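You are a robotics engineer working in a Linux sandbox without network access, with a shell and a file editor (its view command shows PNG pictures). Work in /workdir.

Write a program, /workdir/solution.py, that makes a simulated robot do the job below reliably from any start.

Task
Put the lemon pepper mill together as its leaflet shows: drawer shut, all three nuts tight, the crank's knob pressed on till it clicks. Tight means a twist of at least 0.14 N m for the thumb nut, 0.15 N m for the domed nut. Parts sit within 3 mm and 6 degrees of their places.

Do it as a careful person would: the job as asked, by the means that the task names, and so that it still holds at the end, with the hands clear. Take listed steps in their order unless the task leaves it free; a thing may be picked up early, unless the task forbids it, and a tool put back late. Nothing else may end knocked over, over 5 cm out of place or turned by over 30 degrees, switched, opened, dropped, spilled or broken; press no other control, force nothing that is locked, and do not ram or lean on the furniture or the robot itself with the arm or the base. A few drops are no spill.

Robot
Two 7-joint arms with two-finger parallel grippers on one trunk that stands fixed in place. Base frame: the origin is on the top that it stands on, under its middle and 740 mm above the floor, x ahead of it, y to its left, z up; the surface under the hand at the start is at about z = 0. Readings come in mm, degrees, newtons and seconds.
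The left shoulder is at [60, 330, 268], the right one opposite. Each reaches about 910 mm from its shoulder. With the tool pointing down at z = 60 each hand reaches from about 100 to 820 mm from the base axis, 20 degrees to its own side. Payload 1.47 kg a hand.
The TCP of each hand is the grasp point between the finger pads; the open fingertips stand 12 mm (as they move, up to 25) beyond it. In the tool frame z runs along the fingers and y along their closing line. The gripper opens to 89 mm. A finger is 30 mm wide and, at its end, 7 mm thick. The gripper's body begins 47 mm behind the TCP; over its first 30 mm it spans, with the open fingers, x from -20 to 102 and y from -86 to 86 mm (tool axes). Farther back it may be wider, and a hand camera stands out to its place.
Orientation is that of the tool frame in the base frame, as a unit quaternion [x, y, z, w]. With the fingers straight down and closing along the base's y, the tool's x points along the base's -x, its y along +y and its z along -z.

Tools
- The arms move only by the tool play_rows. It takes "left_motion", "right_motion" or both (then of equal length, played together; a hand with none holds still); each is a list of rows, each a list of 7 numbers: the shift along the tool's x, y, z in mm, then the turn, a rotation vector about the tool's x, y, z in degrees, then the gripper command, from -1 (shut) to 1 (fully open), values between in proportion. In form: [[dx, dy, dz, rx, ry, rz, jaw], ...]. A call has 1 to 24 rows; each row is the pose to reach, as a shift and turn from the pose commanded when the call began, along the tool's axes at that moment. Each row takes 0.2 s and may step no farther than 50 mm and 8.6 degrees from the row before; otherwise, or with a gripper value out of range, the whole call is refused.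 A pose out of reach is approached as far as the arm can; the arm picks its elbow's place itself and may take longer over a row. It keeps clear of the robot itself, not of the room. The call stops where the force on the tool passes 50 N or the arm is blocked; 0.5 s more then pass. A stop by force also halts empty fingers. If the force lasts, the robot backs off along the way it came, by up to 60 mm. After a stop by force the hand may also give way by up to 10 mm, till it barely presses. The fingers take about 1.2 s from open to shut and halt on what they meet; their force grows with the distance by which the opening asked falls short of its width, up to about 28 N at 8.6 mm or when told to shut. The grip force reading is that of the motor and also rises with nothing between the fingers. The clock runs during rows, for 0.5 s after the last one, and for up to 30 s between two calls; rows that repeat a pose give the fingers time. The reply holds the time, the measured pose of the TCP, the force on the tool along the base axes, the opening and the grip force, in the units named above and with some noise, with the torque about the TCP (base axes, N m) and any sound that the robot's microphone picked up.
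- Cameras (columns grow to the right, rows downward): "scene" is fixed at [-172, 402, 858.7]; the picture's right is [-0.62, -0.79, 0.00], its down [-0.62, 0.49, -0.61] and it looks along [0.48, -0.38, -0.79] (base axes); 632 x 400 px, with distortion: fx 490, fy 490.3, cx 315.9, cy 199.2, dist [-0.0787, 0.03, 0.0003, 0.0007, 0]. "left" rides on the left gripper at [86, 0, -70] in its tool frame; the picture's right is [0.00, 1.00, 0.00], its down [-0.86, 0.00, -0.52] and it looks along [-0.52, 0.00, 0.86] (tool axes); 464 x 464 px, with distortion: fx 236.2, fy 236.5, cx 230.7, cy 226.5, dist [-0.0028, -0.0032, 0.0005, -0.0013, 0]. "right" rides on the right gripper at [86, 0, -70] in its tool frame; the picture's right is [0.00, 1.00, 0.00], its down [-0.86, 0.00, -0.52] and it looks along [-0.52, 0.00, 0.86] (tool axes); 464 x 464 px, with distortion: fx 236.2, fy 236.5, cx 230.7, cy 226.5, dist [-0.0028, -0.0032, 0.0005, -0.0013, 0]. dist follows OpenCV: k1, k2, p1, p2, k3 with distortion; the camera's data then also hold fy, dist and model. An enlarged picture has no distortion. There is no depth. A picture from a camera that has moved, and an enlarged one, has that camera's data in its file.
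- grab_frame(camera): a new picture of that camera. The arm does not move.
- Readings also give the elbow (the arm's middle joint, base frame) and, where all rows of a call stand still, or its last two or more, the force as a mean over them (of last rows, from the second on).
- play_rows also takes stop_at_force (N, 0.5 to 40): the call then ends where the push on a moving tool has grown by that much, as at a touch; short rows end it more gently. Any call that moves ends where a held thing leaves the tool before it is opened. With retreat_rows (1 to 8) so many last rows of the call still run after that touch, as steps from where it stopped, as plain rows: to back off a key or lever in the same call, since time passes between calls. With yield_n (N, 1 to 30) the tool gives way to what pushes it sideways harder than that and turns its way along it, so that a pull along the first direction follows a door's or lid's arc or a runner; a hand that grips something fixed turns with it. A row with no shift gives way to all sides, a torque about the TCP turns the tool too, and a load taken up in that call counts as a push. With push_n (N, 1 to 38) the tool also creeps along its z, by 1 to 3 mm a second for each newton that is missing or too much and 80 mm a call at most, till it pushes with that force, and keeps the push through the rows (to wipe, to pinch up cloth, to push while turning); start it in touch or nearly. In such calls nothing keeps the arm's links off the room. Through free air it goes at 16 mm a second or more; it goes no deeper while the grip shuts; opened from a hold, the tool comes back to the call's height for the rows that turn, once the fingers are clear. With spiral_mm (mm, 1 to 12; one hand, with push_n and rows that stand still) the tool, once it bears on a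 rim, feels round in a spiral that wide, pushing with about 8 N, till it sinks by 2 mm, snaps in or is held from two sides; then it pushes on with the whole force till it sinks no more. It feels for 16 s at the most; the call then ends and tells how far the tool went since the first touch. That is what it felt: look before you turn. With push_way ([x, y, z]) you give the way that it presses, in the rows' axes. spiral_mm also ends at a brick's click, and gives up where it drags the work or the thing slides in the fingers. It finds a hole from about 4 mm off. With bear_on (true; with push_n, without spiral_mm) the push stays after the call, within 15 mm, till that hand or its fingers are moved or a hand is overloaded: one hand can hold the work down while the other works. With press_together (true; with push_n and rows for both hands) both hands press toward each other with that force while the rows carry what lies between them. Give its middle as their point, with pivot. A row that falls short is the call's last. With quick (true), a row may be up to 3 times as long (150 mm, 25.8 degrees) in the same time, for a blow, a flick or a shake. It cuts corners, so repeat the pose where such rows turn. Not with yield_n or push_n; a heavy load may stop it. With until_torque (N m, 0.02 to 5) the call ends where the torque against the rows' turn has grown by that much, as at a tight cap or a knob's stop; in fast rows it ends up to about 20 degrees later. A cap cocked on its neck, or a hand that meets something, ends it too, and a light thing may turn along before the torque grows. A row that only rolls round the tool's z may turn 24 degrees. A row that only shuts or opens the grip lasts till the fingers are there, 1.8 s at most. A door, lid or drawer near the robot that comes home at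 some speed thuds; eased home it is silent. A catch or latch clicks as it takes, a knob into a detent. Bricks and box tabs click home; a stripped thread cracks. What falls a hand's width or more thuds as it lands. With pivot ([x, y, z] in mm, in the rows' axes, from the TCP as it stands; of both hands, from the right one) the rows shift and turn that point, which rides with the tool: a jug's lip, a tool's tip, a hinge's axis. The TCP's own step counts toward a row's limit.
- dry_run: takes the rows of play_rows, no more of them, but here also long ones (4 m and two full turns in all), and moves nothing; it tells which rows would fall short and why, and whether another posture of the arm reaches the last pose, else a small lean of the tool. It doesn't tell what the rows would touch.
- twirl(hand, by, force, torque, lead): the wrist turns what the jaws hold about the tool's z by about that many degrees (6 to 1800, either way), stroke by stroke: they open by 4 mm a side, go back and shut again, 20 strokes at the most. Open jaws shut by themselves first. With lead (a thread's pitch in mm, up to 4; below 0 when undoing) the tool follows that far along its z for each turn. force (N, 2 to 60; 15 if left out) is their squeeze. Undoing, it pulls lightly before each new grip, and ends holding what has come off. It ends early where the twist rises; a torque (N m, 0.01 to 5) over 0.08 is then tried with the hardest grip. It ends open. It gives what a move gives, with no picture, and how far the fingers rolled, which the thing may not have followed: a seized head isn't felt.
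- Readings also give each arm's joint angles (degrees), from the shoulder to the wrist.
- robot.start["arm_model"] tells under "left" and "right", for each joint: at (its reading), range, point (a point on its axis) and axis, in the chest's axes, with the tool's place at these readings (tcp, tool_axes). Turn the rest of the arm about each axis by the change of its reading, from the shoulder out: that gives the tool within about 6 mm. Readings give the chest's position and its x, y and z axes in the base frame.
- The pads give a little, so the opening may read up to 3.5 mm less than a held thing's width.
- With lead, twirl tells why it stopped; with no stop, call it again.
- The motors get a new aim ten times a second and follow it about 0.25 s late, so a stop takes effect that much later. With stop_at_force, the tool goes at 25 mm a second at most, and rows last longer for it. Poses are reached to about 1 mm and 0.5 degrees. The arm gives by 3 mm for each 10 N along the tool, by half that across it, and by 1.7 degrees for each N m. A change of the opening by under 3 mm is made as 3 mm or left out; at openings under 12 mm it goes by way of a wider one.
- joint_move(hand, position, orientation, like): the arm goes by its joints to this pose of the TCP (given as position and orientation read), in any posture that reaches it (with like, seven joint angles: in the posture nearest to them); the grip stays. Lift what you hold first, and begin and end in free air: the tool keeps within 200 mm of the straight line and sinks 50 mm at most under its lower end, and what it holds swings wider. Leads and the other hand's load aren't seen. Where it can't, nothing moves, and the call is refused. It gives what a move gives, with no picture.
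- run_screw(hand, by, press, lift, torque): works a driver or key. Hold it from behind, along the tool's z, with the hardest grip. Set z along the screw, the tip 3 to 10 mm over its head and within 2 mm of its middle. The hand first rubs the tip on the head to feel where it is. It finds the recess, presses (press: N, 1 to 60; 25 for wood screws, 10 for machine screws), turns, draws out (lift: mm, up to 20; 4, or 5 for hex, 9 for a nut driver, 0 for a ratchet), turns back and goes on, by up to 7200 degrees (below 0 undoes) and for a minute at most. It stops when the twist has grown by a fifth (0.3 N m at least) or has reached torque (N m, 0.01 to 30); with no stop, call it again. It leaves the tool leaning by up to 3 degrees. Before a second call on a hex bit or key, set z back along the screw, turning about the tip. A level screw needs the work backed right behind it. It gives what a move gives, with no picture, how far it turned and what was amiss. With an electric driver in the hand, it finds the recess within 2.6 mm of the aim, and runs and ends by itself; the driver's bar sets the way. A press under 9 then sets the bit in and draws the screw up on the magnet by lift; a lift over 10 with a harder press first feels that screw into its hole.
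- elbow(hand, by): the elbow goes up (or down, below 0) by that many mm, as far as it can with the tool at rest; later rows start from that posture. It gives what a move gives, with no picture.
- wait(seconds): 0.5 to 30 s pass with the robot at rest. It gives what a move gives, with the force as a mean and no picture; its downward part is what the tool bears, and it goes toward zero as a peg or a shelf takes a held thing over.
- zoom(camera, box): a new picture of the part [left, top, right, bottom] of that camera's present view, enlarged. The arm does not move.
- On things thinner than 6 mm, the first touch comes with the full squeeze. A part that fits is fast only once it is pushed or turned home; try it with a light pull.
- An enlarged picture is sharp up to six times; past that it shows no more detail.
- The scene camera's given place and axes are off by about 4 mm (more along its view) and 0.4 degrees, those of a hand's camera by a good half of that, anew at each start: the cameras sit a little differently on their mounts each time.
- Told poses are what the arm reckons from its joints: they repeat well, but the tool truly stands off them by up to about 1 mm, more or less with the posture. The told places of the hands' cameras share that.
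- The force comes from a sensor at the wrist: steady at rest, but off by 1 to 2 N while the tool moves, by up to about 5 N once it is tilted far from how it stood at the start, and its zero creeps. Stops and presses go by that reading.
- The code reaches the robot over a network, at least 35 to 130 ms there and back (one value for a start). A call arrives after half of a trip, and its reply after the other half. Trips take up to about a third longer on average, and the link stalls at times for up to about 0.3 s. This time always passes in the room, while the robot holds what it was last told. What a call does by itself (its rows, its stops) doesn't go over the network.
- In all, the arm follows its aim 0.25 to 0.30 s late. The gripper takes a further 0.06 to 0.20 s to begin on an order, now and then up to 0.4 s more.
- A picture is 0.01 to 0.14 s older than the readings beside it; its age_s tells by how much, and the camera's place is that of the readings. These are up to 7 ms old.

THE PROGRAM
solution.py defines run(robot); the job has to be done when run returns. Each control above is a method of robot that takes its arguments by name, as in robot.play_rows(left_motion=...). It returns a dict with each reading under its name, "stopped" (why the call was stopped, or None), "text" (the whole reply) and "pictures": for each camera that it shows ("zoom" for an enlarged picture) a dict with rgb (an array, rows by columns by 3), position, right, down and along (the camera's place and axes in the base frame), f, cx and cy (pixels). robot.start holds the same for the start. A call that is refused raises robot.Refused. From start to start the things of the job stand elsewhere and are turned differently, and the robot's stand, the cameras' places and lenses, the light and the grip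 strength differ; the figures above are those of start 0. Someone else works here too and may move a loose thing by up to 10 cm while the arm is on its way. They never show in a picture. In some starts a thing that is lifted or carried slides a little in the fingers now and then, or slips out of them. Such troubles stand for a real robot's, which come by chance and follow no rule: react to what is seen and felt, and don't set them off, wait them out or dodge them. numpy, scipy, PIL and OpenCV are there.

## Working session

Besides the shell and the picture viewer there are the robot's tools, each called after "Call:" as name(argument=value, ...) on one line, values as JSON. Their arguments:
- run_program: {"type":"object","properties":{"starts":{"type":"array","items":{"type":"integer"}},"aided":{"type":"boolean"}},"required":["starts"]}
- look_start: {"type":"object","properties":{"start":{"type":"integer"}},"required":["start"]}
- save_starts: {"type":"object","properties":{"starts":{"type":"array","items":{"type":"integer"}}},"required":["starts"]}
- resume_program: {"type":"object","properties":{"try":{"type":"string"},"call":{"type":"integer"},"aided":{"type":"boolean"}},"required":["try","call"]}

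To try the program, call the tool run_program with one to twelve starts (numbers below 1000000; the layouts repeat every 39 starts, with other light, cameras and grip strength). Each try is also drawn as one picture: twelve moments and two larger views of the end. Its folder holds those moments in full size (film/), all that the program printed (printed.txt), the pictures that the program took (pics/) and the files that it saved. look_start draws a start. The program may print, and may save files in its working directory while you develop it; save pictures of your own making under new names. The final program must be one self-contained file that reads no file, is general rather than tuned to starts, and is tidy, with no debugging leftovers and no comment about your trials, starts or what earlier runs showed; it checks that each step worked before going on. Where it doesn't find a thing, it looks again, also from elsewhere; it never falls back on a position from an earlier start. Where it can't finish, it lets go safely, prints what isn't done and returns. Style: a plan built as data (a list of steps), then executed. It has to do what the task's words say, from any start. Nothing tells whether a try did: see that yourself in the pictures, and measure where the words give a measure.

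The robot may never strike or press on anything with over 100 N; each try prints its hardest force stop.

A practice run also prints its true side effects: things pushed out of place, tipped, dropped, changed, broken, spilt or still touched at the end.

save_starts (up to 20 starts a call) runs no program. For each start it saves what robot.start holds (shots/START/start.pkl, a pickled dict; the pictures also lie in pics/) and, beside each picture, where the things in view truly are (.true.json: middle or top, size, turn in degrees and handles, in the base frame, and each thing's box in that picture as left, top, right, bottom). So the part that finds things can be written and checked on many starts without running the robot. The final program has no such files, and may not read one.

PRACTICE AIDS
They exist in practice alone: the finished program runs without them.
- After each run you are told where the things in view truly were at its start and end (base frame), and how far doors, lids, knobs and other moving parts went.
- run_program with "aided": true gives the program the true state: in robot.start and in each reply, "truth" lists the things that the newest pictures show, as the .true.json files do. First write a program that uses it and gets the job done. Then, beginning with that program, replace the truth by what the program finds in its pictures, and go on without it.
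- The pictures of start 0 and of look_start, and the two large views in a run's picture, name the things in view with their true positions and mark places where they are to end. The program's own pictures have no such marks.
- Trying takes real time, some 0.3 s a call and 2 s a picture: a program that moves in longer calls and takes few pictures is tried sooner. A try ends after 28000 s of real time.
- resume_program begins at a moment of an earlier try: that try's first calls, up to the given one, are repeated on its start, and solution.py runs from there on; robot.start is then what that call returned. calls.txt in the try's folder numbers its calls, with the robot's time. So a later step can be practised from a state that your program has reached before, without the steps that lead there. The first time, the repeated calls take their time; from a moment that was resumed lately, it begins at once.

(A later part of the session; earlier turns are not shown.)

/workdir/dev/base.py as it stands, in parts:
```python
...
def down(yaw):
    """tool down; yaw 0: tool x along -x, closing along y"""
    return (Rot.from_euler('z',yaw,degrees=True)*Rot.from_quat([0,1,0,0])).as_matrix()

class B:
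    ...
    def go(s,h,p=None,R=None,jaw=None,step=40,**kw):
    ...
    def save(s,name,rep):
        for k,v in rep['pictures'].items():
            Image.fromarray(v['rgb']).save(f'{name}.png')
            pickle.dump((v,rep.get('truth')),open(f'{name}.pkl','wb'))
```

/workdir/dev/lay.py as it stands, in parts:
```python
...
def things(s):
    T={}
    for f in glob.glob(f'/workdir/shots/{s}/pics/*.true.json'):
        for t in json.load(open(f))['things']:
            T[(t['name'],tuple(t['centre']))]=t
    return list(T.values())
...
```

Call:
run_program(starts=[0], aided=true)

```text
start 0: the program ran to its end; ended at 6 s after 15 calls; force stops 0; side effects: none; picture: runs/003_start0/film.png
truly, at the start (base frame, mm): mill box middle [264.0, 10.0, 44.0], turned -121.0 degrees; mill drawer middle [227.0, 187.0, 20.0], turned -165.0 degrees; ring burr middle [211.0, 342.0, 14.0], turned 68.0 degrees; burr shaft middle [49.0, 207.0, 46.0], turned -117.0 degrees; copper hopper middle [383.0, 288.0, 18.0], turned 102.0 degrees; setting collar middle [120.0, -248.0, 7.0], turned -89.0 degrees; crank middle [389.0, -34.0, 12.0], turned -90.0 degrees; thumb nut middle [163.0, -170.0, 8.0], turned 77.0 degrees; thumb nut middle [430.0, 122.0, 8.0], turned 110.0 degrees; domed nut middle [302.0, -215.0, 10.0], turned -55.0 degrees; crank knob middle [245.0, -292.0, 17.0], turned -117.0 degrees; leaflet middle [563.0, 64.0, 133.0], turned -89.0 degrees; juice glass middle [300.0, -360.0, 31.0], turned -90.0 degrees
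truly, at the end (base frame, mm): mill box middle [264.0, 10.0, 44.0], turned -121.0 degrees; mill drawer middle [227.0, 187.0, 20.0], turned -165.0 degrees; ring burr middle [211.0, 342.0, 14.0], turned 68.0 degrees; copper hopper middle [383.0, 288.0, 18.0], turned 102.0 degrees; setting collar middle [120.0, -248.0, 7.0], turned -89.0 degrees; crank middle [389.0, -34.0, 12.0], turned -90.0 degrees; thumb nut middle [163.0, -170.0, 8.0], turned 77.0 degrees; thumb nut middle [430.0, 122.0, 8.0], turned 110.0 degrees; domed nut middle [302.0, -215.0, 10.0], turned -55.0 degrees; crank knob middle [245.0, -292.0, 17.0], turned -117.0 degrees; leaflet middle [563.0, 64.0, 133.0], turned -89.0 degrees
t_grip_force: 0.1
left_joint angles: [57.5, -69.8, -37.6, 127.1, -38.3, 112.6, -154.1]
left_elbow: [-52.9, 566.8, 408.0]
right_position: [400.3, 59.4, 330.3]
right_orientation: [0.0, 0.977, 0.001, 0.215]
right_force: [0.2, -0.4, 0.2]
right_torque: [0.06, 0.05, 0.03]
right_gripper_width: 88.8
right_grip_force: 0.0
right_joint angles: [41.2, -4.3, 15.1, 110.7, -22.2, 60.9, -114.9]
right_elbow: [73.0, -301.1, 564.0]
right joints allow a turn about the tool's z of: [290.0, -60.0]
chest position: [-0.1, 0.1, 268.0]
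chest axes: [[1.0, 0.0, 0.0], [0.0, 1.0, 0.0], [0.0, 0.0, 1.0]]
taken
[{'name': 'mill box', 'centre': [264.0, 10.0, 44.0], 'size': [156.0, 108.0, 88.0], 'yaw': -121.0, 'tilt': 0, 'foot_top_z': [0.0, 88.0]}, {'name': 'mill drawer', 'centre': [227.0, 187.0, 20.0], 'size': [58.0, 110.0, 39.0], 'yaw': -165.0, 'tilt': 0, 'foot_top_z': [0.0, 39.0]}, {'name': 'ring burr', 'centre': [211.0, 342.0, 14.0], 'size': [44.0, 44.0, 28.0], 'yaw': 68.0, 'tilt': 0, 'foot_top_z': [0.0, 28.0]}, {'name': 'burr shaft', 'centre': [49.0, 207.0, 46.0], 'size': [30.0, 30.0, 93.0], 'yaw': -117.0, 'tilt': 0, 'foot_top_z': [0.0, 93.0]}, {'name': 'copper hopper', 'centre': [383.0, 288.0, 18.0], 'size': [146.0, 59.0, 36.0], 'yaw': 102.0, 'tilt': 0, 'foot_top_z': [0.0, 36.0]}, {'name': 'setting collar', 'centre': [120.0, -248.0, 7.0], 'size': [30.0, 30.0, 14.0], 'yaw': -89.0, 'tilt': 0, 'foot_top_z': [0.0, 14.0]}, {'name': 'crank', 'centre': [389.0, -34.0, 12.0], 'size': [94.0, 24.0, 23.0], 'yaw': -90.0, 'tilt': 0, 'foot_top_z': [0.0, 23.0]}, {'name': 'thumb nut', 'centre': [163.0, -170.0, 8.0], 'size': [22.0, 22.0, 16.0], 'yaw': 77.0, 'tilt': 0, 'foot_top_z': [0.0, 16.0]}, {'name': 'thumb nut', 'centre': [430.0, 122.0, 8.0], 'size': [22.0, 22.0, 16.0], 'yaw': 110.0, 'tilt': 0, 'foot_top_z': [0.0, 16.0]}, {'name': 'domed nut', 'centre': [302.0, -215.0, 10.0], 'size': [24.0, 24.0, 20.0], 'yaw': -55.0, 'tilt': 0, 'foot_top_z': [0.0, 20.0]}, {'name': 'crank knob', 'centre': [245.0, -292.0, 17.0], 'size': [30.0, 30.0, 33.0], 'yaw': -117.0, 'tilt': 0, 'foot_top_z': [0.0, 33.0]}, {'name': 'leaflet', 'centre': [563.0, 64.0, 133.0], 'size': [420.0, 193.0, 265.0], 'yaw': -89.0, 'tilt': 0, 'foot_top_z': [0.0, 265.0]}]
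3.81 times; it has an f, cx and cy of its own {'position': array([293.1,  59.6, 358.6]), 'right': array([-3.7e-03,  1.0e+00,  9.0e-04]), 'down': array([0.5591, 0.0013, 0.8291]), 'along': array([ 0.8291,  0.0036, -0.5591]), 'f': 901.0, 'cx': -341.5, 'cy': 180.6, 'age_s': 0.031}
```

```bash
cd /workdir; ls runs/003_start0 runs/003_start0/*/; cat runs/003_start0/printed.txt | head -40; cat runs/003_start0/calls.txt | cut -c1-200
```

```text
runs/003_start0:
calls.txt
film
film.png
lf.pkl
lf.png
lf00.pkl
lf00.png
lf01.pkl
lf01.png
lf02.pkl
lf02.png
lf10.pkl
lf10.png
lf11.pkl
lf11.png
lf12.pkl
lf12.png
lf20.pkl
lf20.png
lf21.pkl
lf21.png
lf22.pkl
lf22.png
lf30.pkl
lf30.png
lf31.pkl
lf31.png
lf32.pkl
lf32.png
pics
printed.txt
solution.py

runs/003_start0/film/:
00_0s.png
01_0s.png
02_0s.png
03_5s.png
04_5s.png
05_5s.png
06_5s.png
07_5s.png
08_5s.png
09_6s.png
10_6s.png
11_6s.png

runs/003_start0/pics/:
000_left.json
000_left.png
000_right.json
000_right.png
000_scene.json
000_scene.png
003_right.json
003_right.png
004_zoom.json
004_zoom.png
005_zoom.json
005_zoom.png
006_zoom.json
006_zoom.png
007_zoom.json
007_zoom.png
008_zoom.json
008_zoom.png
009_zoom.json
009_zoom.png
010_zoom.json
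010_zoom.png
011_zoom.json
011_zoom.png
012_zoom.json
012_zoom.png
014_zoom.json
014_zoom.png
015_zoom.json
015_zoom.png
016_zoom.json
016_zoom.png
['Refused', 'start']
t: 1.7
left_position: [300.3, 450.1, 349.5]
left_orientation: [-0.001, 1.0, -0.001, 0.001]
left_force: [0.5, 0.0, -0.1]
left_torque: [-0.02, 0.07, 0.01]
left_gripper_width: 88.8
left_grip_force: 0.0
left_joint angles: [57.6, -69.8, -37.6, 127.1, -38.3, 112.6, -154.1]
left_elbow: [-52.9, 566.8, 408.0]
right_position: [389.2, -46.0, 335.0]
right_orientation: [-0.001, 1.0, 0.0, 0.001]
right_force: [0.2, -0.1, 0.0]
right_torque: [0.02, 0.04, 0.0]
right_gripper_width: 88.8
right_grip_force: 0.1
right_joint angles: [36.8, -8.7, 3.7, 108.8, 0.5, 79.8, -139.8]
right_elbow: [63.8, -323.0, 566.1]
left joints allow a turn about the tool's z of: [60.0, -360.0]
chest position: [-0.1, 0.1, 268.0]
chest axes: [[1.0, 0.0001, 0.0], [-0.0001, 1.0, 0.0], [0.0, 0.0, 1.0]] dict_keys(['stopped', 'text', 't', 'left_position', 'left_orientation', 'left_force', 'left_torque', 'left_gripper_width', 'left_grip_force', 'left_joint angles', 'left_elbow', 'right_position', 'right_orientation', 'right_force', 'right_torque', 'right_gripper_width', 'right_grip_force', 'right_joint angles', 'right_elbow', "left joints allow a turn about the tool's z of", 'chest position', 'chest axes', 'truth', 'pictures']) dict_keys([])
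t: 3.3
left_position: [300.1, 450.2, 349.4]
left_orientation: [-0.001, 1.0, 0.0, 0.0]
left_force: [0.4, 0.1, -0.2]
left_torque: [-0.02, 0.06, 0.01]
left_gripper_width: 88.8
left_grip_force: 0.1
left_joint angles: [57.5, -69.8, -37.6, 127.1, -38.3, 112.6, -154.1]
left_elbow: [-52.9, 566.8, 408.0]
right_position: [400.3, 59.4, 330.3]
right_orientation: [0.0, 0.977, 0.001, 0.215]
right_force: [0.2, -0.4, 0.2]
right_torque: [0.06, 0.05, 0.03]
right_gripper_width: 88.8
right_grip_force: 0.0
right_joint angles: [41.2, -4.3, 15.1, 110.7, -22.2, 60.9, -114.9]
right_elbow: [73.0, -301.1, 564.0]
right joints allow a turn about the tool's z of: [290.0, -60.0]
chest position: [-0.1, 0.1, 268.0]
1 1.7 s play_rows
2 3.3 s play_rows
3 3.4 s grab_frame
4 3.5 s zoom
5 3.8 s zoom
6 4.0 s zoom
7 4.1 s zoom
8 4.3 s zoom
9 4.5 s zoom
10 4.7 s zoom
11 4.8 s zoom
12 5.0 s zoom
13 5.2 s zoom
14 5.4 s zoom
15 5.5 s zoom
```

View /workdir/runs/003_start0/film.png

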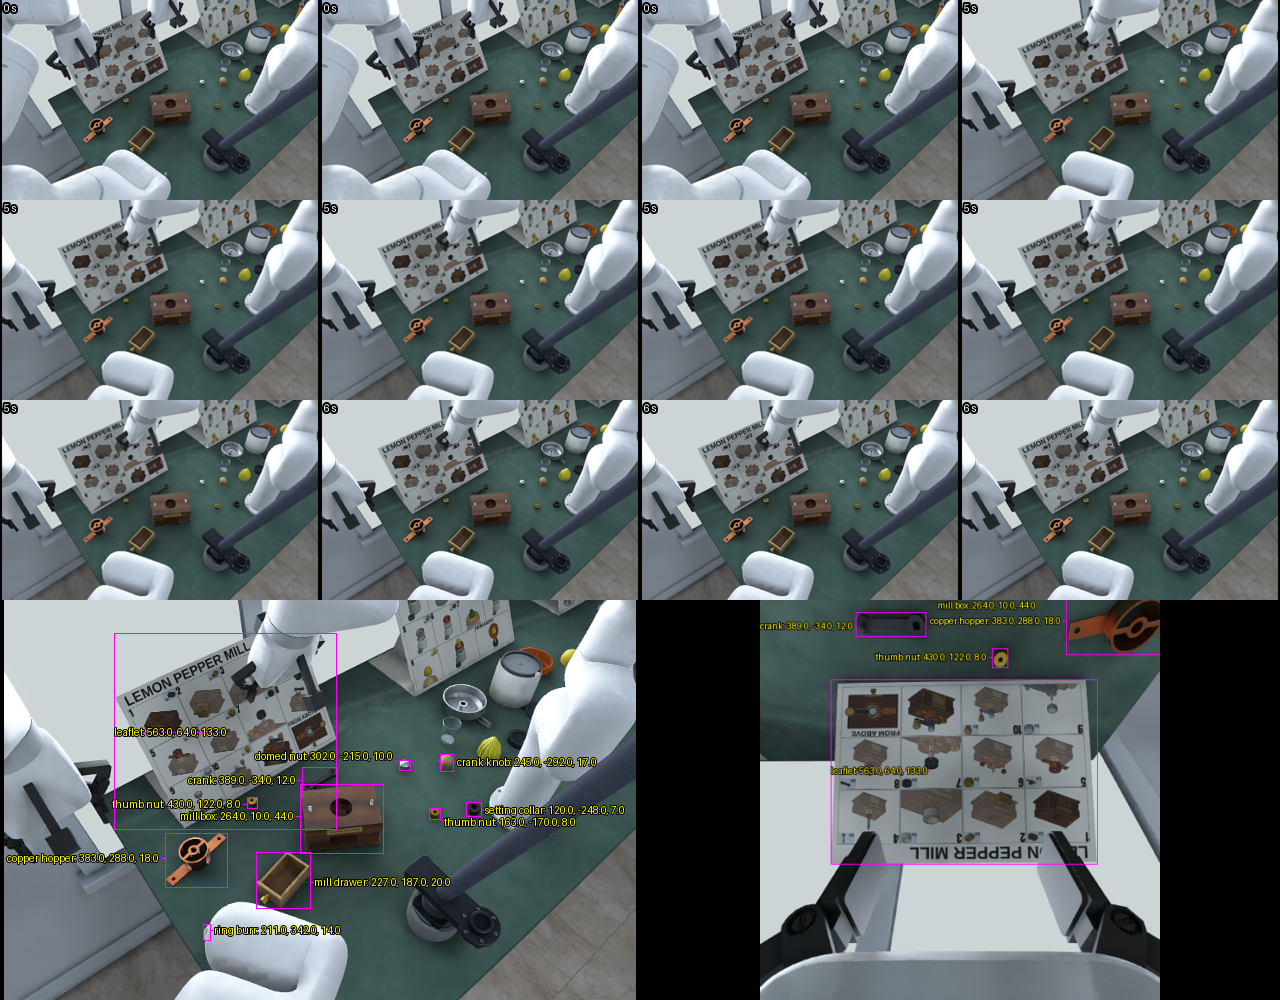

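```bash
cd /workdir; python3 -c "
import pickle,cv2,numpy as np,glob
from PIL import Image
F=1300; W=np.zeros((1500,1900,3),np.uint8)
for f in sorted(glob.glob('runs/003_start0/lf??.pkl')):
    v,_=pickle.load(open(f,'rb')); s=F/v['f']
    M=np.array([[s,0,900-s*v['cx']],[0,s,800-s*v['cy']]])
    w=cv2.warpAffine(v['rgb'],M,(1900,1500),flags=cv2.INTER_CUBIC); m=cv2.warpAffine(np.full(v['rgb'].shape[:2],255,np.uint8),M,(1900,1500))==255
    m=cv2.erode(m.astype(np.uint8),np.ones((5,5)))>0
    W[m]=w[m]
W=W[:1250][::-1,::-1]
Image.fromarray(W).save('dev/leaf.png')
"
```

```text
(no output)
```

View /workdir/dev/leaf.png

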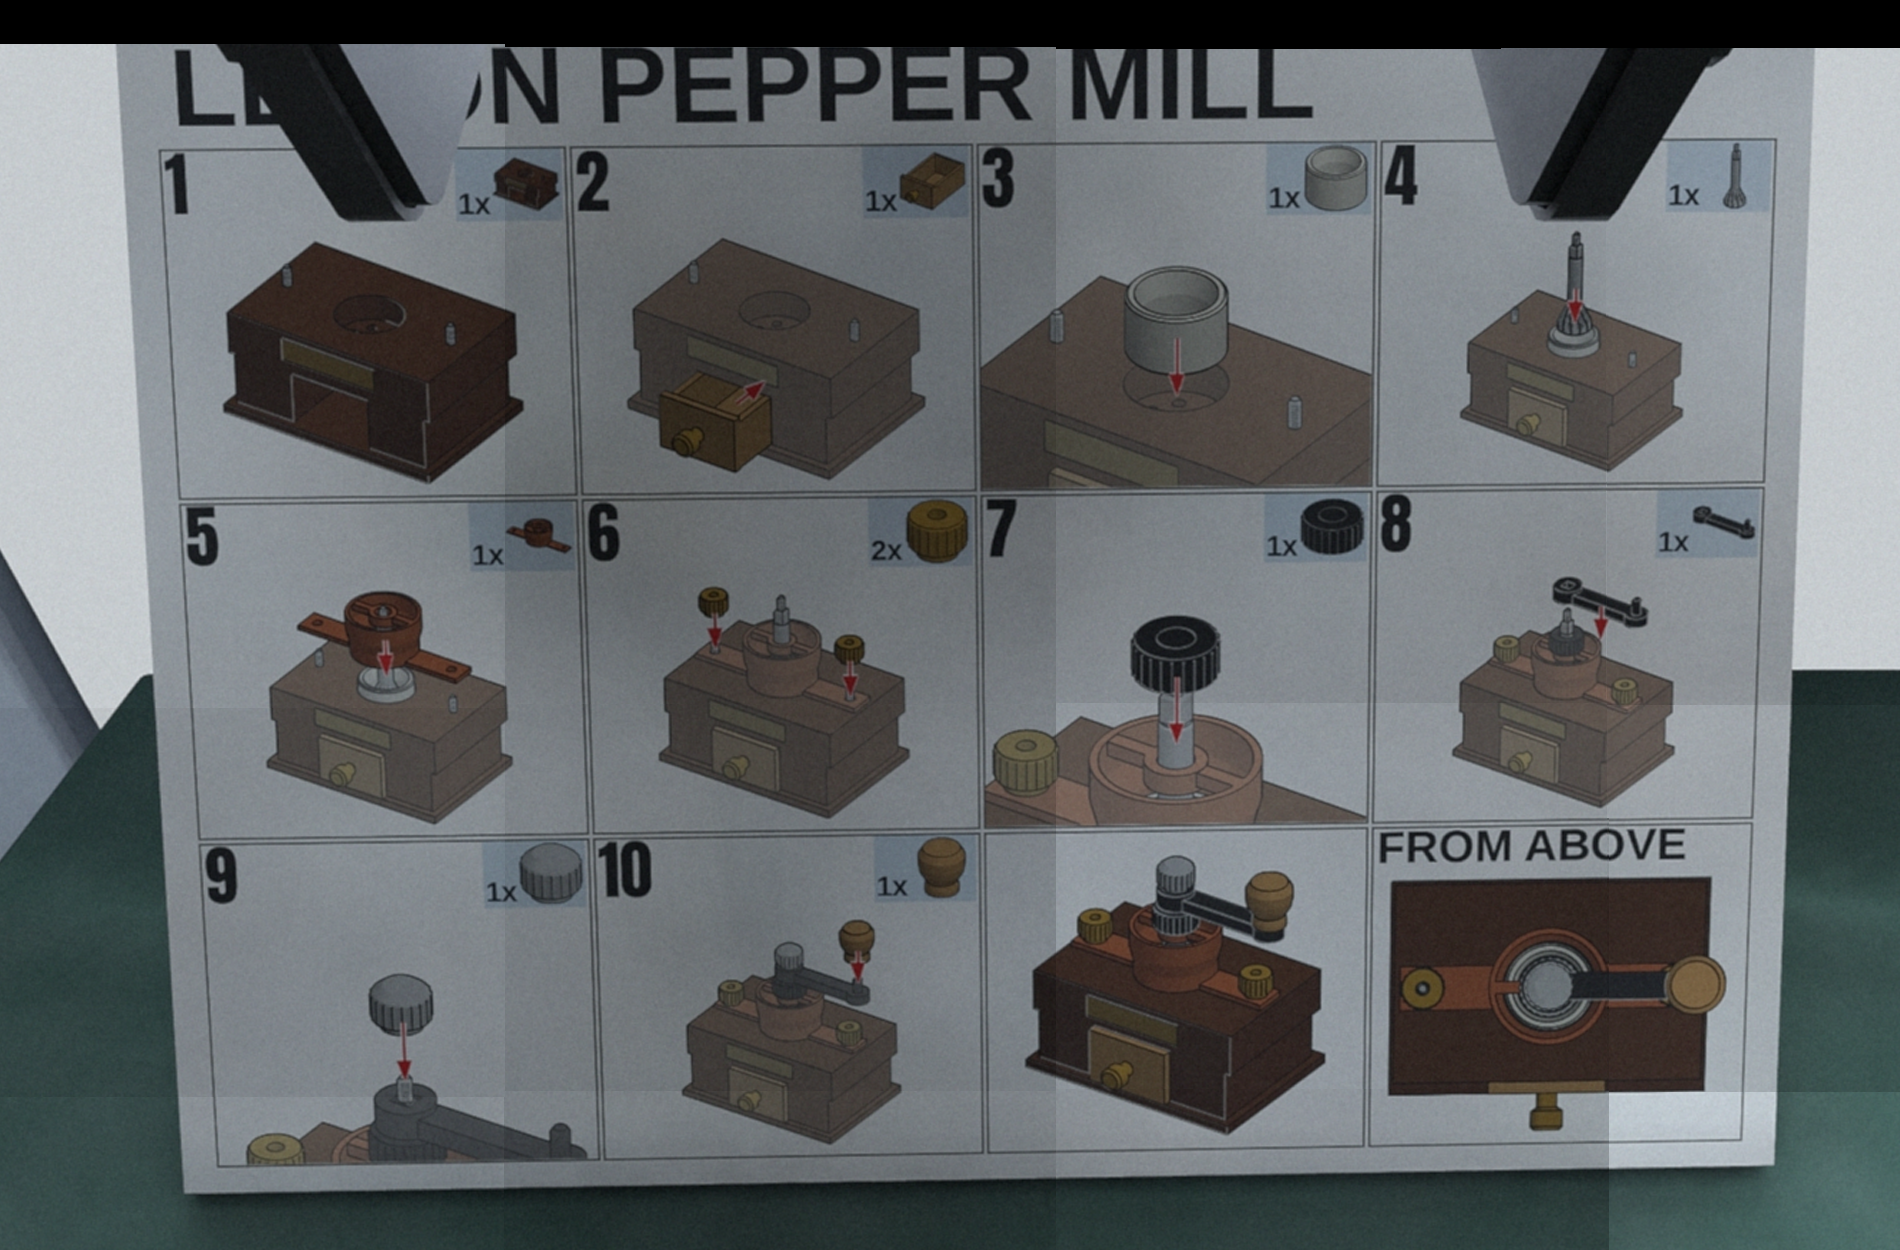

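```bash
cd /workdir; python3 -c "
import sys; sys.path.insert(0,'dev')
from lay import *
import collections
S=collections.defaultdict(collections.Counter)
for s in range(40):
    for t in things(s): S[t['name']][tuple(t['size'])]+=1; 
for k,v in S.items(): print(k,v)
print(set(k for s in range(40) for t in things(s) for k in t))
for s in range(0,40,4):
    d=pickle.load(open(f'shots/{s}/start.pkl','rb'))
    for c in ('left','right'):
        p=d['pictures'][c]; print(s,c,p['f'],p.get('fy'),p['cx'],p['cy'],p.get('dist'),p.get('model'),d[c+'_orientation'],d[c+'_joint angles'])
"
cat >> dev/base.py <<'E'
    def cam(s,h):
        p=s.p[h]+s.R[h]@np.array([86,0,-70.])
        C=s.R[h]@np.array([[0,1,0],[-.856,0,-.517],[-.517,0,.856]]).T
        return p,C
    def zoomat(s,h,X,size,name):
        p,C=s.cam(h); v=C.T@(np.array(X)-p); u=np.array([230.7,226.5])+236.2*v[:2]/v[2]; r=max(38.7,236.2*size/2/v[2])
        u=np.clip(u,r,464-r)
        rep=s.r.zoom(camera=h,box=[float(u[0]-r),float(u[1]-r),float(u[0]+r),float(u[1]+r)]); s.save(name,rep); return rep
E
cat dev/base.py > solution.py; cat >> solution.py <<'E'
import time
def run(robot):
    b=B(robot)
    T=robot.start['truth']
    for k,t in enumerate(T):
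        if t['name'] not in ('mill box','mill drawer','ring burr','burr shaft','copper hopper','setting collar','crank','thumb nut','domed nut','crank knob'): continue
        c=np.array(t['centre']); n=t['name'].replace(' ','')+str(k)
        h='left' if c[1]>50 else 'right'
        o='right' if h=='left' else 'left'
        b.go(o,[350,330 if o=='left' else -330,350])
        size=max(t['size'])*1.35
        z=max(t['foot_top_z'][1]+50,130)
        b.go(h,[*b.p[h][:2],250]); b.go(h,[c[0]+86,c[1],250],down(0))
        b.go(h,[c[0]+86,c[1],z+(30 if t['name']=='mill box' else 0)]); b.zoomat(h,c,size,n+'_top')
        b.go(h,[c[0]-30,c[1],z]); b.zoomat(h,c,size,n+'_obl')
E
```

```text
mill box Counter({(156.0, 108.0, 88.0): 40})
mill drawer Counter({(58.0, 110.0, 39.0): 40})
ring burr Counter({(44.0, 44.0, 28.0): 39})
burr shaft Counter({(30.0, 30.0, 93.0): 39})
copper hopper Counter({(146.0, 59.0, 36.0): 40})
setting collar Counter({(30.0, 30.0, 14.0): 40})
crank Counter({(94.0, 24.0, 23.0): 40})
thumb nut Counter({(22.0, 22.0, 16.0): 80})
domed nut Counter({(24.0, 24.0, 20.0): 40})
crank knob Counter({(30.0, 30.0, 33.0): 40})
leaflet Counter({(420.0, 193.0, 265.0): 42})
juice glass Counter({(44.0, 44.0, 62.0): 40})
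large cone Counter({(54.0, 54.0, 55.0): 21})
spouted juice bowl Counter({(111.0, 145.0, 40.0): 18})
juicer base Counter({(112.0, 181.0, 107.0): 3})
drip coaster Counter({(56.0, 56.0, 16.0): 5})
{'box', 'centre', 'name', 'foot_top_z', 'size', 'tilt', 'yaw'}
0 left 236.2 236.5 230.7 226.5 [-0.0028 -0.0032  0.0005 -0.0013  0.    ] radial [-0.001, 1.0, 0.0, 0.0] [75.0, -46.0, -40.5, 122.7, -28.0, 94.8, -138.2]
0 right 236.2 236.5 230.7 226.5 [-0.0028 -0.0032  0.0005 -0.0013  0.    ] radial [-0.001, 1.0, 0.0, 0.001] [36.8, -8.7, 3.6, 108.8, 0.5, 79.8, -139.8]
4 left 236.2 236.5 230.7 226.5 [-0.0028 -0.0032  0.0005 -0.0013  0.    ] radial [-0.001, 1.0, -0.001, 0.001] [75.4, -42.1, -43.6, 126.6, -27.6, 86.9, -138.2]
4 right 236.2 236.5 230.7 226.5 [-0.0028 -0.0032  0.0005 -0.0013  0.    ] radial [-0.001, 1.0, 0.0, 0.0] [43.8, -14.1, -5.5, 113.2, -1.4, 80.8, -141.4]
8 left 236.2 236.5 230.7 226.5 [-0.0028 -0.0032  0.0005 -0.0013  0.    ] radial [-0.001, 1.0, 0.0, 0.0] [68.9, -32.4, -28.0, 117.7, -14.6, 91.5, -135.6]
8 right 236.2 236.5 230.7 226.5 [-0.0028 -0.0032  0.0005 -0.0013  0.    ] radial [-0.002, 1.0, 0.0, 0.001] [54.0, -19.2, -16.0, 119.9, -5.4, 78.6, -140.3]
12 left 236.2 236.5 230.7 226.5 [-0.0028 -0.0032  0.0005 -0.0013  0.    ] radial [-0.001, 1.0, -0.001, 0.001] [51.2, -35.0, -17.6, 122.1, -10.0, 91.6, -143.5]
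12 right 236.2 236.5 230.7 226.5 [-0.0028 -0.0032  0.0005 -0.0013  0.    ] radial [0.0, 1.0, 0.0, 0.0] [57.5, -23.4, -19.5, 114.7, -7.6, 87.5, -140.2]
16 left 236.2 236.5 230.7 226.5 [-0.0028 -0.0032  0.0005 -0.0013  0.    ] radial [0.0, 1.0, 0.0, 0.0] [-58.5, -36.6, 44.9, 128.6, 25.3, 80.2, 155.5]
16 right 236.2 236.5 230.7 226.5 [-0.0028 -0.0032  0.0005 -0.0013  0.    ] radial [0.0, 1.0, 0.0, 0.0] [39.5, -12.1, -0.8, 118.4, -0.2, 73.7, -141.2]
20 left 236.2 236.5 230.7 226.5 [-0.0028 -0.0032  0.0005 -0.0013  0.    ] radial [0.0, 1.0, 0.0, 0.0] [-36.7, -29.0, 16.4, 127.2, 8.0, 80.8, 156.4]
20 right 236.2 236.5 230.7 226.5 [-0.0028 -0.0032  0.0005 -0.0013  0.    ] radial [-0.001, 1.0, 0.0, 0.0] [43.7, 3.2, 4.6, 93.5, -0.3, 83.3, -131.8]
24 left 236.2 236.5 230.7 226.5 [-0.0028 -0.0032  0.0005 -0.0013  0.    ] radial [0.001, 1.0, -0.001, 0.0] [-51.8, -21.5, 12.9, 112.7, 4.8, 88.3, 140.0]
24 right 236.2 236.5 230.7 226.5 [-0.0028 -0.0032  0.0005 -0.0013  0.    ] radial [0.0, 1.0, 0.0, 0.0] [32.6, 10.7, 9.3, 92.8, -1.8, 76.7, -137.9]
28 left 236.2 236.5 230.7 226.5 [-0.0028 -0.0032  0.0005 -0.0013  0.    ] radial [-0.002, 1.0, -0.001, 0.0] [-38.0, -35.6, 13.5, 130.7, 7.9, 84.3, 152.4]
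28 right 236.2 236.5 230.7 226.5 [-0.0028 -0.0032  0.0005 -0.0013  0.    ] radial [0.002, 1.0, 0.0, -0.001] [41.1, 16.8, 4.3, 88.5, -1.2, 74.9, -134.3]
32 left 236.2 236.5 230.7 226.5 [-0.0028 -0.0032  0.0005 -0.0013  0.    ] radial [0.0, 1.0, -0.001, 0.0] [-86.9, -15.0, -1.6, 112.9, -0.4, 82.2, 91.6]
32 right 236.2 236.5 230.7 226.5 [-0.0028 -0.0032  0.0005 -0.0013  0.    ] radial [-0.001, 1.0, 0.0, 0.0] [43.2, 2.6, 5.0, 100.9, -0.2, 76.5, -131.8]
36 left 236.2 236.5 230.7 226.5 [-0.0028 -0.0032  0.0005 -0.0013  0.    ] radial [0.0, 1.0, 0.0, 0.0] [37.8, -22.4, -16.5, 127.3, -6.4, 74.3, -155.7]
36 right 236.2 236.5 230.7 226.5 [-0.0028 -0.0032  0.0005 -0.0013  0.    ] radial [-0.001, 1.0, -0.001, 0.0] [61.9, -34.1, -24.2, 123.0, -13.3, 88.8, -138.4]
```

Call:
run_program(starts=[11], aided=true)

```text
start 11: the program ran to its end; ended at 84 s after 77 calls; force stops 0; side effects: none; picture: runs/004_start11/film.png
truly, at the start (base frame, mm): mill box middle [370.0, 104.0, 44.0], turned 101.0 degrees; mill drawer middle [208.0, 248.0, 20.0], turned -31.0 degrees; ring burr middle [237.0, 91.0, 14.0], turned -171.0 degrees; burr shaft middle [278.0, 407.0, 46.0], turned -34.0 degrees; copper hopper middle [357.0, 336.0, 18.0], turned -85.0 degrees; setting collar middle [277.0, -232.0, 7.0], turned -157.0 degrees; crank middle [209.0, -43.0, 12.0], turned 131.0 degrees; thumb nut middle [365.0, -25.0, 8.0], turned -96.0 degrees; thumb nut middle [283.0, -70.0, 8.0], turned 65.0 degrees; domed nut middle [101.0, -133.0, 10.0], turned -39.0 degrees; crank knob middle [337.0, -122.0, 17.0], turned 157.0 degrees; leaflet middle [599.0, 154.0, 133.0], turned -91.0 degrees; juice glass middle [350.0, -260.0, 31.0], turned -90.0 degrees; large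 cone middle [260.0, -310.0, 28.0], turned -90.0 degrees; spouted juice bowl middle [388.0, -375.0, 20.0], turned -90.0 degrees
truly, at the end (base frame, mm): mill box middle [370.0, 104.0, 44.0], turned 101.0 degrees; mill drawer middle [208.0, 248.0, 20.0], turned -31.0 degrees; ring burr middle [237.0, 91.0, 14.0], turned -171.0 degrees; burr shaft middle [278.0, 407.0, 46.0], turned -34.0 degrees; copper hopper middle [357.0, 336.0, 18.0], turned -85.0 degrees; setting collar middle [277.0, -232.0, 7.0], turned -157.0 degrees; crank middle [209.0, -43.0, 12.0], turned 131.0 degrees; thumb nut middle [365.0, -25.0, 8.0], turned -96.0 degrees; thumb nut middle [283.0, -70.0, 8.0], turned 65.0 degrees; domed nut middle [101.0, -133.0, 10.0], turned -39.0 degrees; crank knob middle [337.0, -122.0, 17.0], turned 157.0 degrees; juice glass middle [350.0, -260.0, 31.0], turned -90.0 degrees; large cone middle [260.0, -310.0, 28.0], turned -90.0 degrees; spouted juice bowl middle [388.0, -375.0, 20.0], turned -90.0 degrees; drip coaster middle [240.0, -400.0, 8.0], turned -90.0 degrees; leaflet middle [599.0, 154.0, 133.0], turned -91.0 degrees
```

```bash
cd /workdir; cat > dev/mont.py <<'E'
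import sys,glob,os
from PIL import Image,ImageDraw
def mont(files,out,cols=4,size=464):
    rows=(len(files)+cols-1)//cols
    W=Image.new('RGB',(size*cols,size*rows))
    for i,f in enumerate(files):
        im=Image.open(f).convert('RGB') if isinstance(f,str) else Image.fromarray(f[1])
        k=size/max(im.size); im=im.resize((int(im.size[0]*k),int(im.size[1]*k)),Image.LANCZOS)
        ImageDraw.Draw(im).text((3,3),('/'.join(f.split('/')[-3:]) if isinstance(f,str) else f[0]),fill=(255,255,0))
        W.paste(im,(size*(i%cols),size*(i//cols)))
    W.save(out)
if __name__=='__main__':
    mont(sys.argv[3:],'/workdir/dev/m.png',int(sys.argv[1]),int(sys.argv[2]))
E
python3 dev/mont.py 4 464 $(ls runs/004_start11/*_top.png runs/004_start11/*_obl.png| sort | head -12); cp dev/m.png dev/m1.png;  python3 dev/mont.py 4 464 $(ls runs/004_start11/*_top.png runs/004_start11/*_obl.png| sort | tail -10)
```

```text
(no output)
```

View /workdir/dev/m1.png

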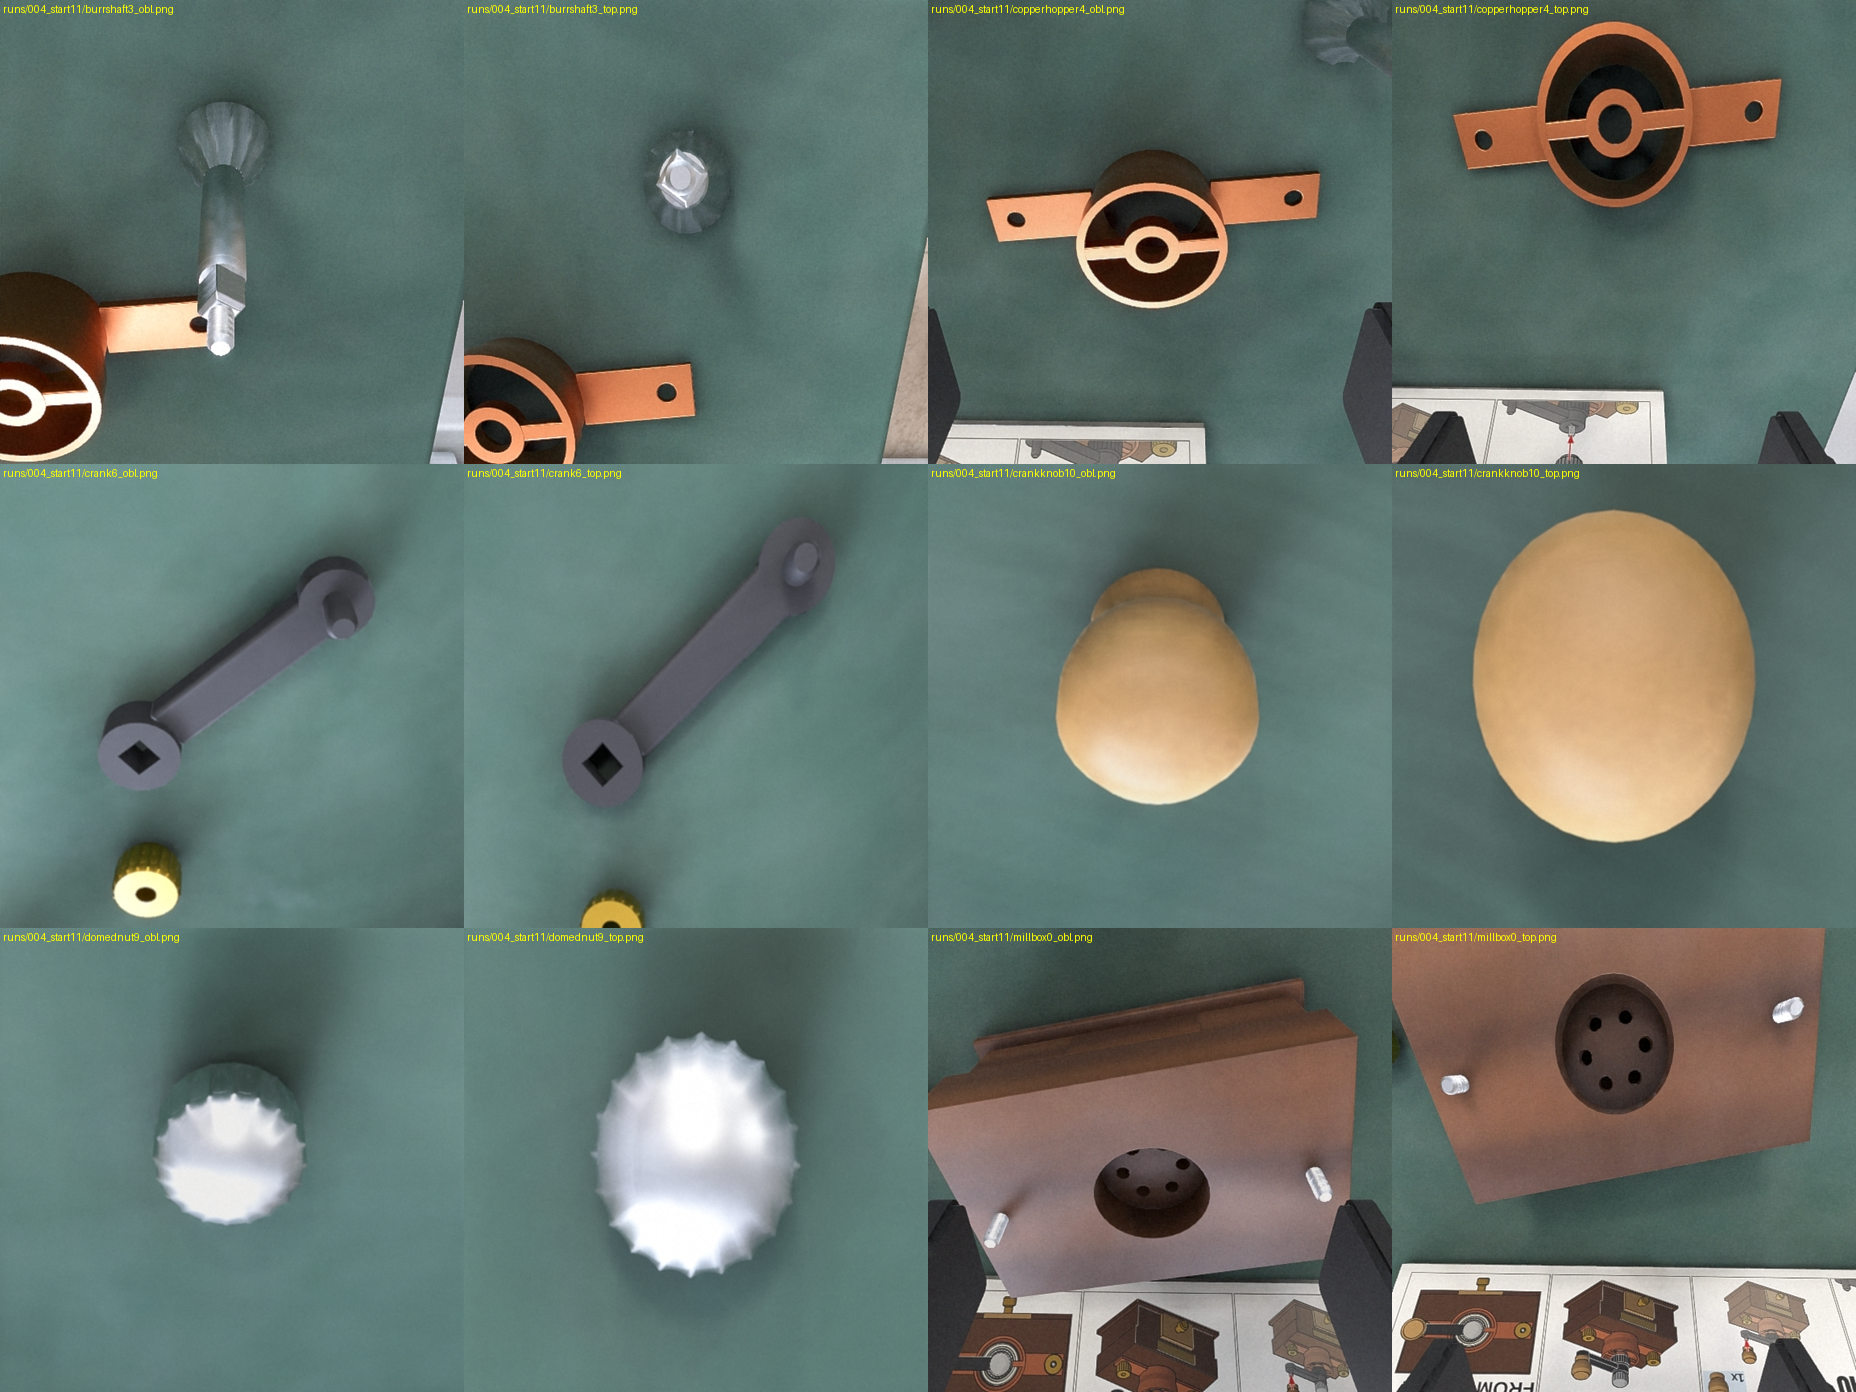

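View /workdir/dev/m.png

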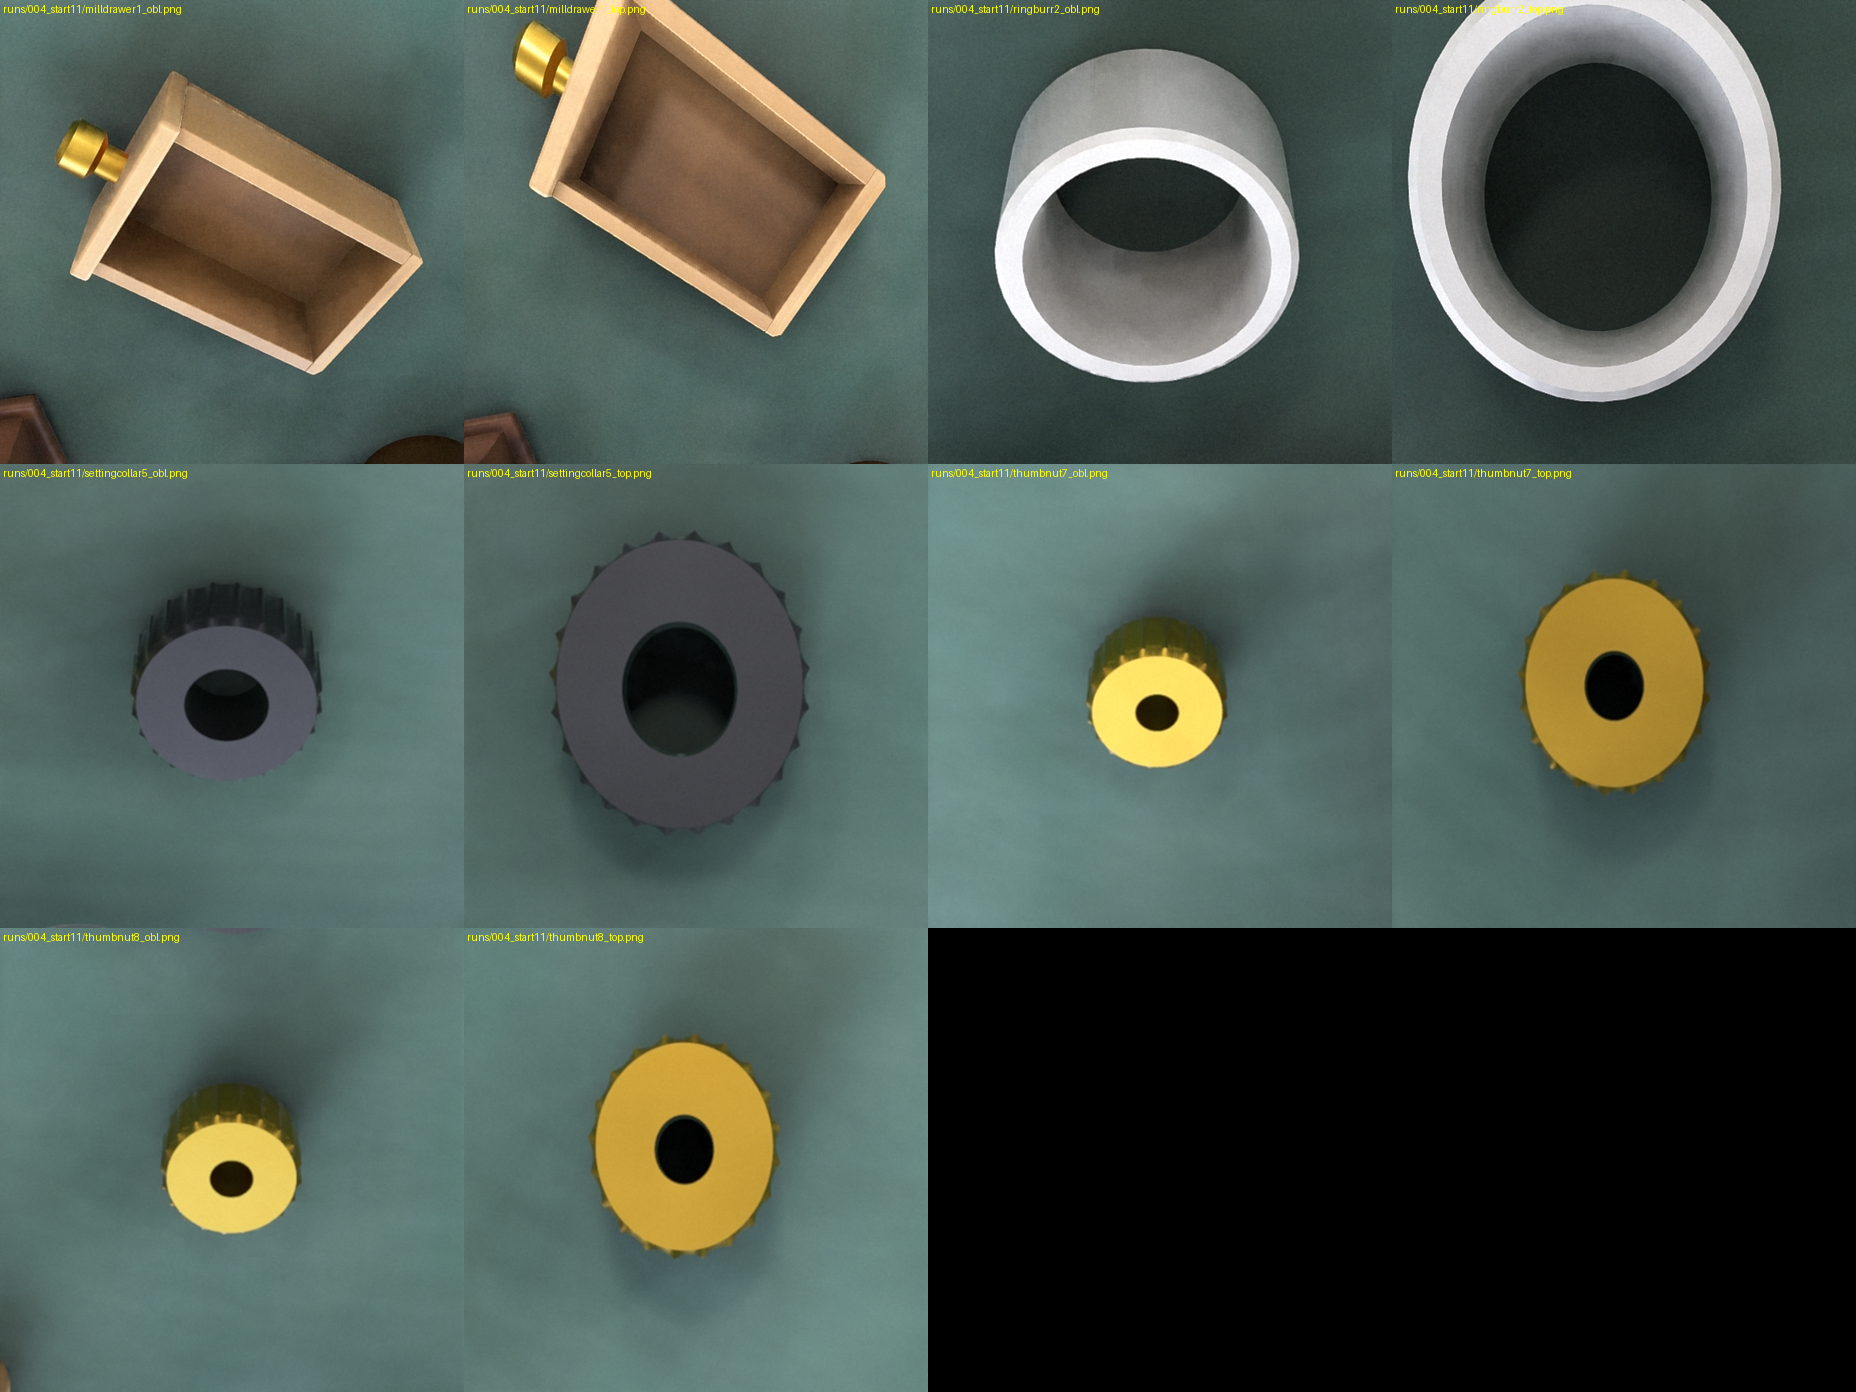

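```bash
cd /workdir; python3 -c "
import pickle,numpy as np
from scipy.spatial.transform import Rotation as Rot
np.set_printoptions(precision=4,suppress=True)
for c in ('left','right'):
  P=[];Q=[];D=[];E=[]
  for s in range(40):
    d=pickle.load(open(f'shots/{s}/start.pkl','rb'))
    p=d['pictures'][c]; R=Rot.from_quat(d[c+'_orientation']).as_matrix()
    P.append(R.T@(p['position']-d[c+'_position'])); Q.append(Rot.from_matrix(R.T@np.array([p['right'],p['down'],p['along']]).T).as_rotvec(degrees=True))
    am=d['arm_model'][c]; R2=np.array(am['tool_axes']).T
    D.append(R2.T@(p['position']-am['tcp']-[0,0,268])); E.append(Rot.from_matrix(R2.T@np.array([p['right'],p['down'],p['along']]).T).as_rotvec(degrees=True))
  for X in (P,Q,D,E): print(np.mean(X,0),np.std(X,0))
  print(Rot.from_rotvec(np.mean(Q,0),degrees=True).as_matrix().T)
"
python3 dev/mont.py 8 240 $(for i in $(seq 0 39); do echo shots/$i/pics/000_right.png; done)
cat dev/base.py > solution.py; cat >> solution.py <<'E'
import time
def run(robot):
    b=B(robot)
    T={t['name']:t for t in robot.start['truth']}
    b.go('left',[300,600,350])
    h='right'
    for name in ('mill box','burr shaft','crank','mill drawer'):
        t=T[name]; c=np.array(t['centre']); n=name.replace(' ','')
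        size=max(t['size'])*1.25
        yaws=[0,-90,-180,-270]
        if name in('burr shaft','mill drawer'): yaws=yaws[::-1]
        for y in yaws:
            R=down(y)
            b.go(h,[*b.p[h][:2],200])
            b.go(h,[*(c+R[:,0]*20)[:2],200],R)
            b.go(h,[*(c+R[:,0]*(50 if name=='mill box' else 30))[:2],150 if name=='mill box' else 125],R); b.zoomat(h,c,size,f'{n}_{-y}_o')
            if name=='burr shaft': b.zoomat(h,c+[0,0,35],35,f'{n}_{-y}_t')
            if name=='mill box':
                b.go(h,[*(c-R[:,0]*40)[:2],200],R); b.zoomat(h,c+[0,0,30],size,f'{n}_{-y}_t')
    r=robot.dry_run(right_motion=[[0,0,0,0,0,100,1],[0,0,0,0,0,200,1],[0,0,0,0,0,330,1],[-700,0,0,0,0,0,1]]); print(r)
    r=robot.dry_run(left_motion=[[130,-270,0,0,0,0,1],[130,-270,320,0,0,0,1]]); print(r['text'])
    r=robot.dry_run(left_motion=[[130,-270,0,0,0,-170,1],[130,-270,320,0,0,-170,1]]); print(r['text'])
    r=robot.dry_run(left_motion=[[100,-270,0,0,0,-170,1],[100,-270,320,0,0,-170,1]]); print(r['text'])
E
```

```text
[ 85.6371   0.1124 -70.0695] [0.3107 0.3768 0.1709]
[-24.3874 -24.3944  87.5906] [0.0595 0.0544 0.0632]
[ 85.6702   0.1273 -70.0085] [0.3218 0.3634 0.1156]
[-24.3877 -24.3956  87.5713] [0.0445 0.0493 0.0504]
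[[-0.0002  1.      0.    ]
 [-0.856  -0.0002 -0.5169]
 [-0.5169 -0.0001  0.856 ]]
[ 85.562   -0.1442 -70.9292] [0.6782 0.5741 0.1647]
[-24.3921 -24.4088  87.5828] [0.0528 0.0608 0.0642]
[ 85.5468  -0.1054 -70.8943] [0.6678 0.59   0.1487]
[-24.3904 -24.3954  87.5687] [0.0451 0.0518 0.0525]
[[-0.0001  1.      0.0002]
 [-0.8559 -0.     -0.5171]
 [-0.5171 -0.0002  0.8559]]
```

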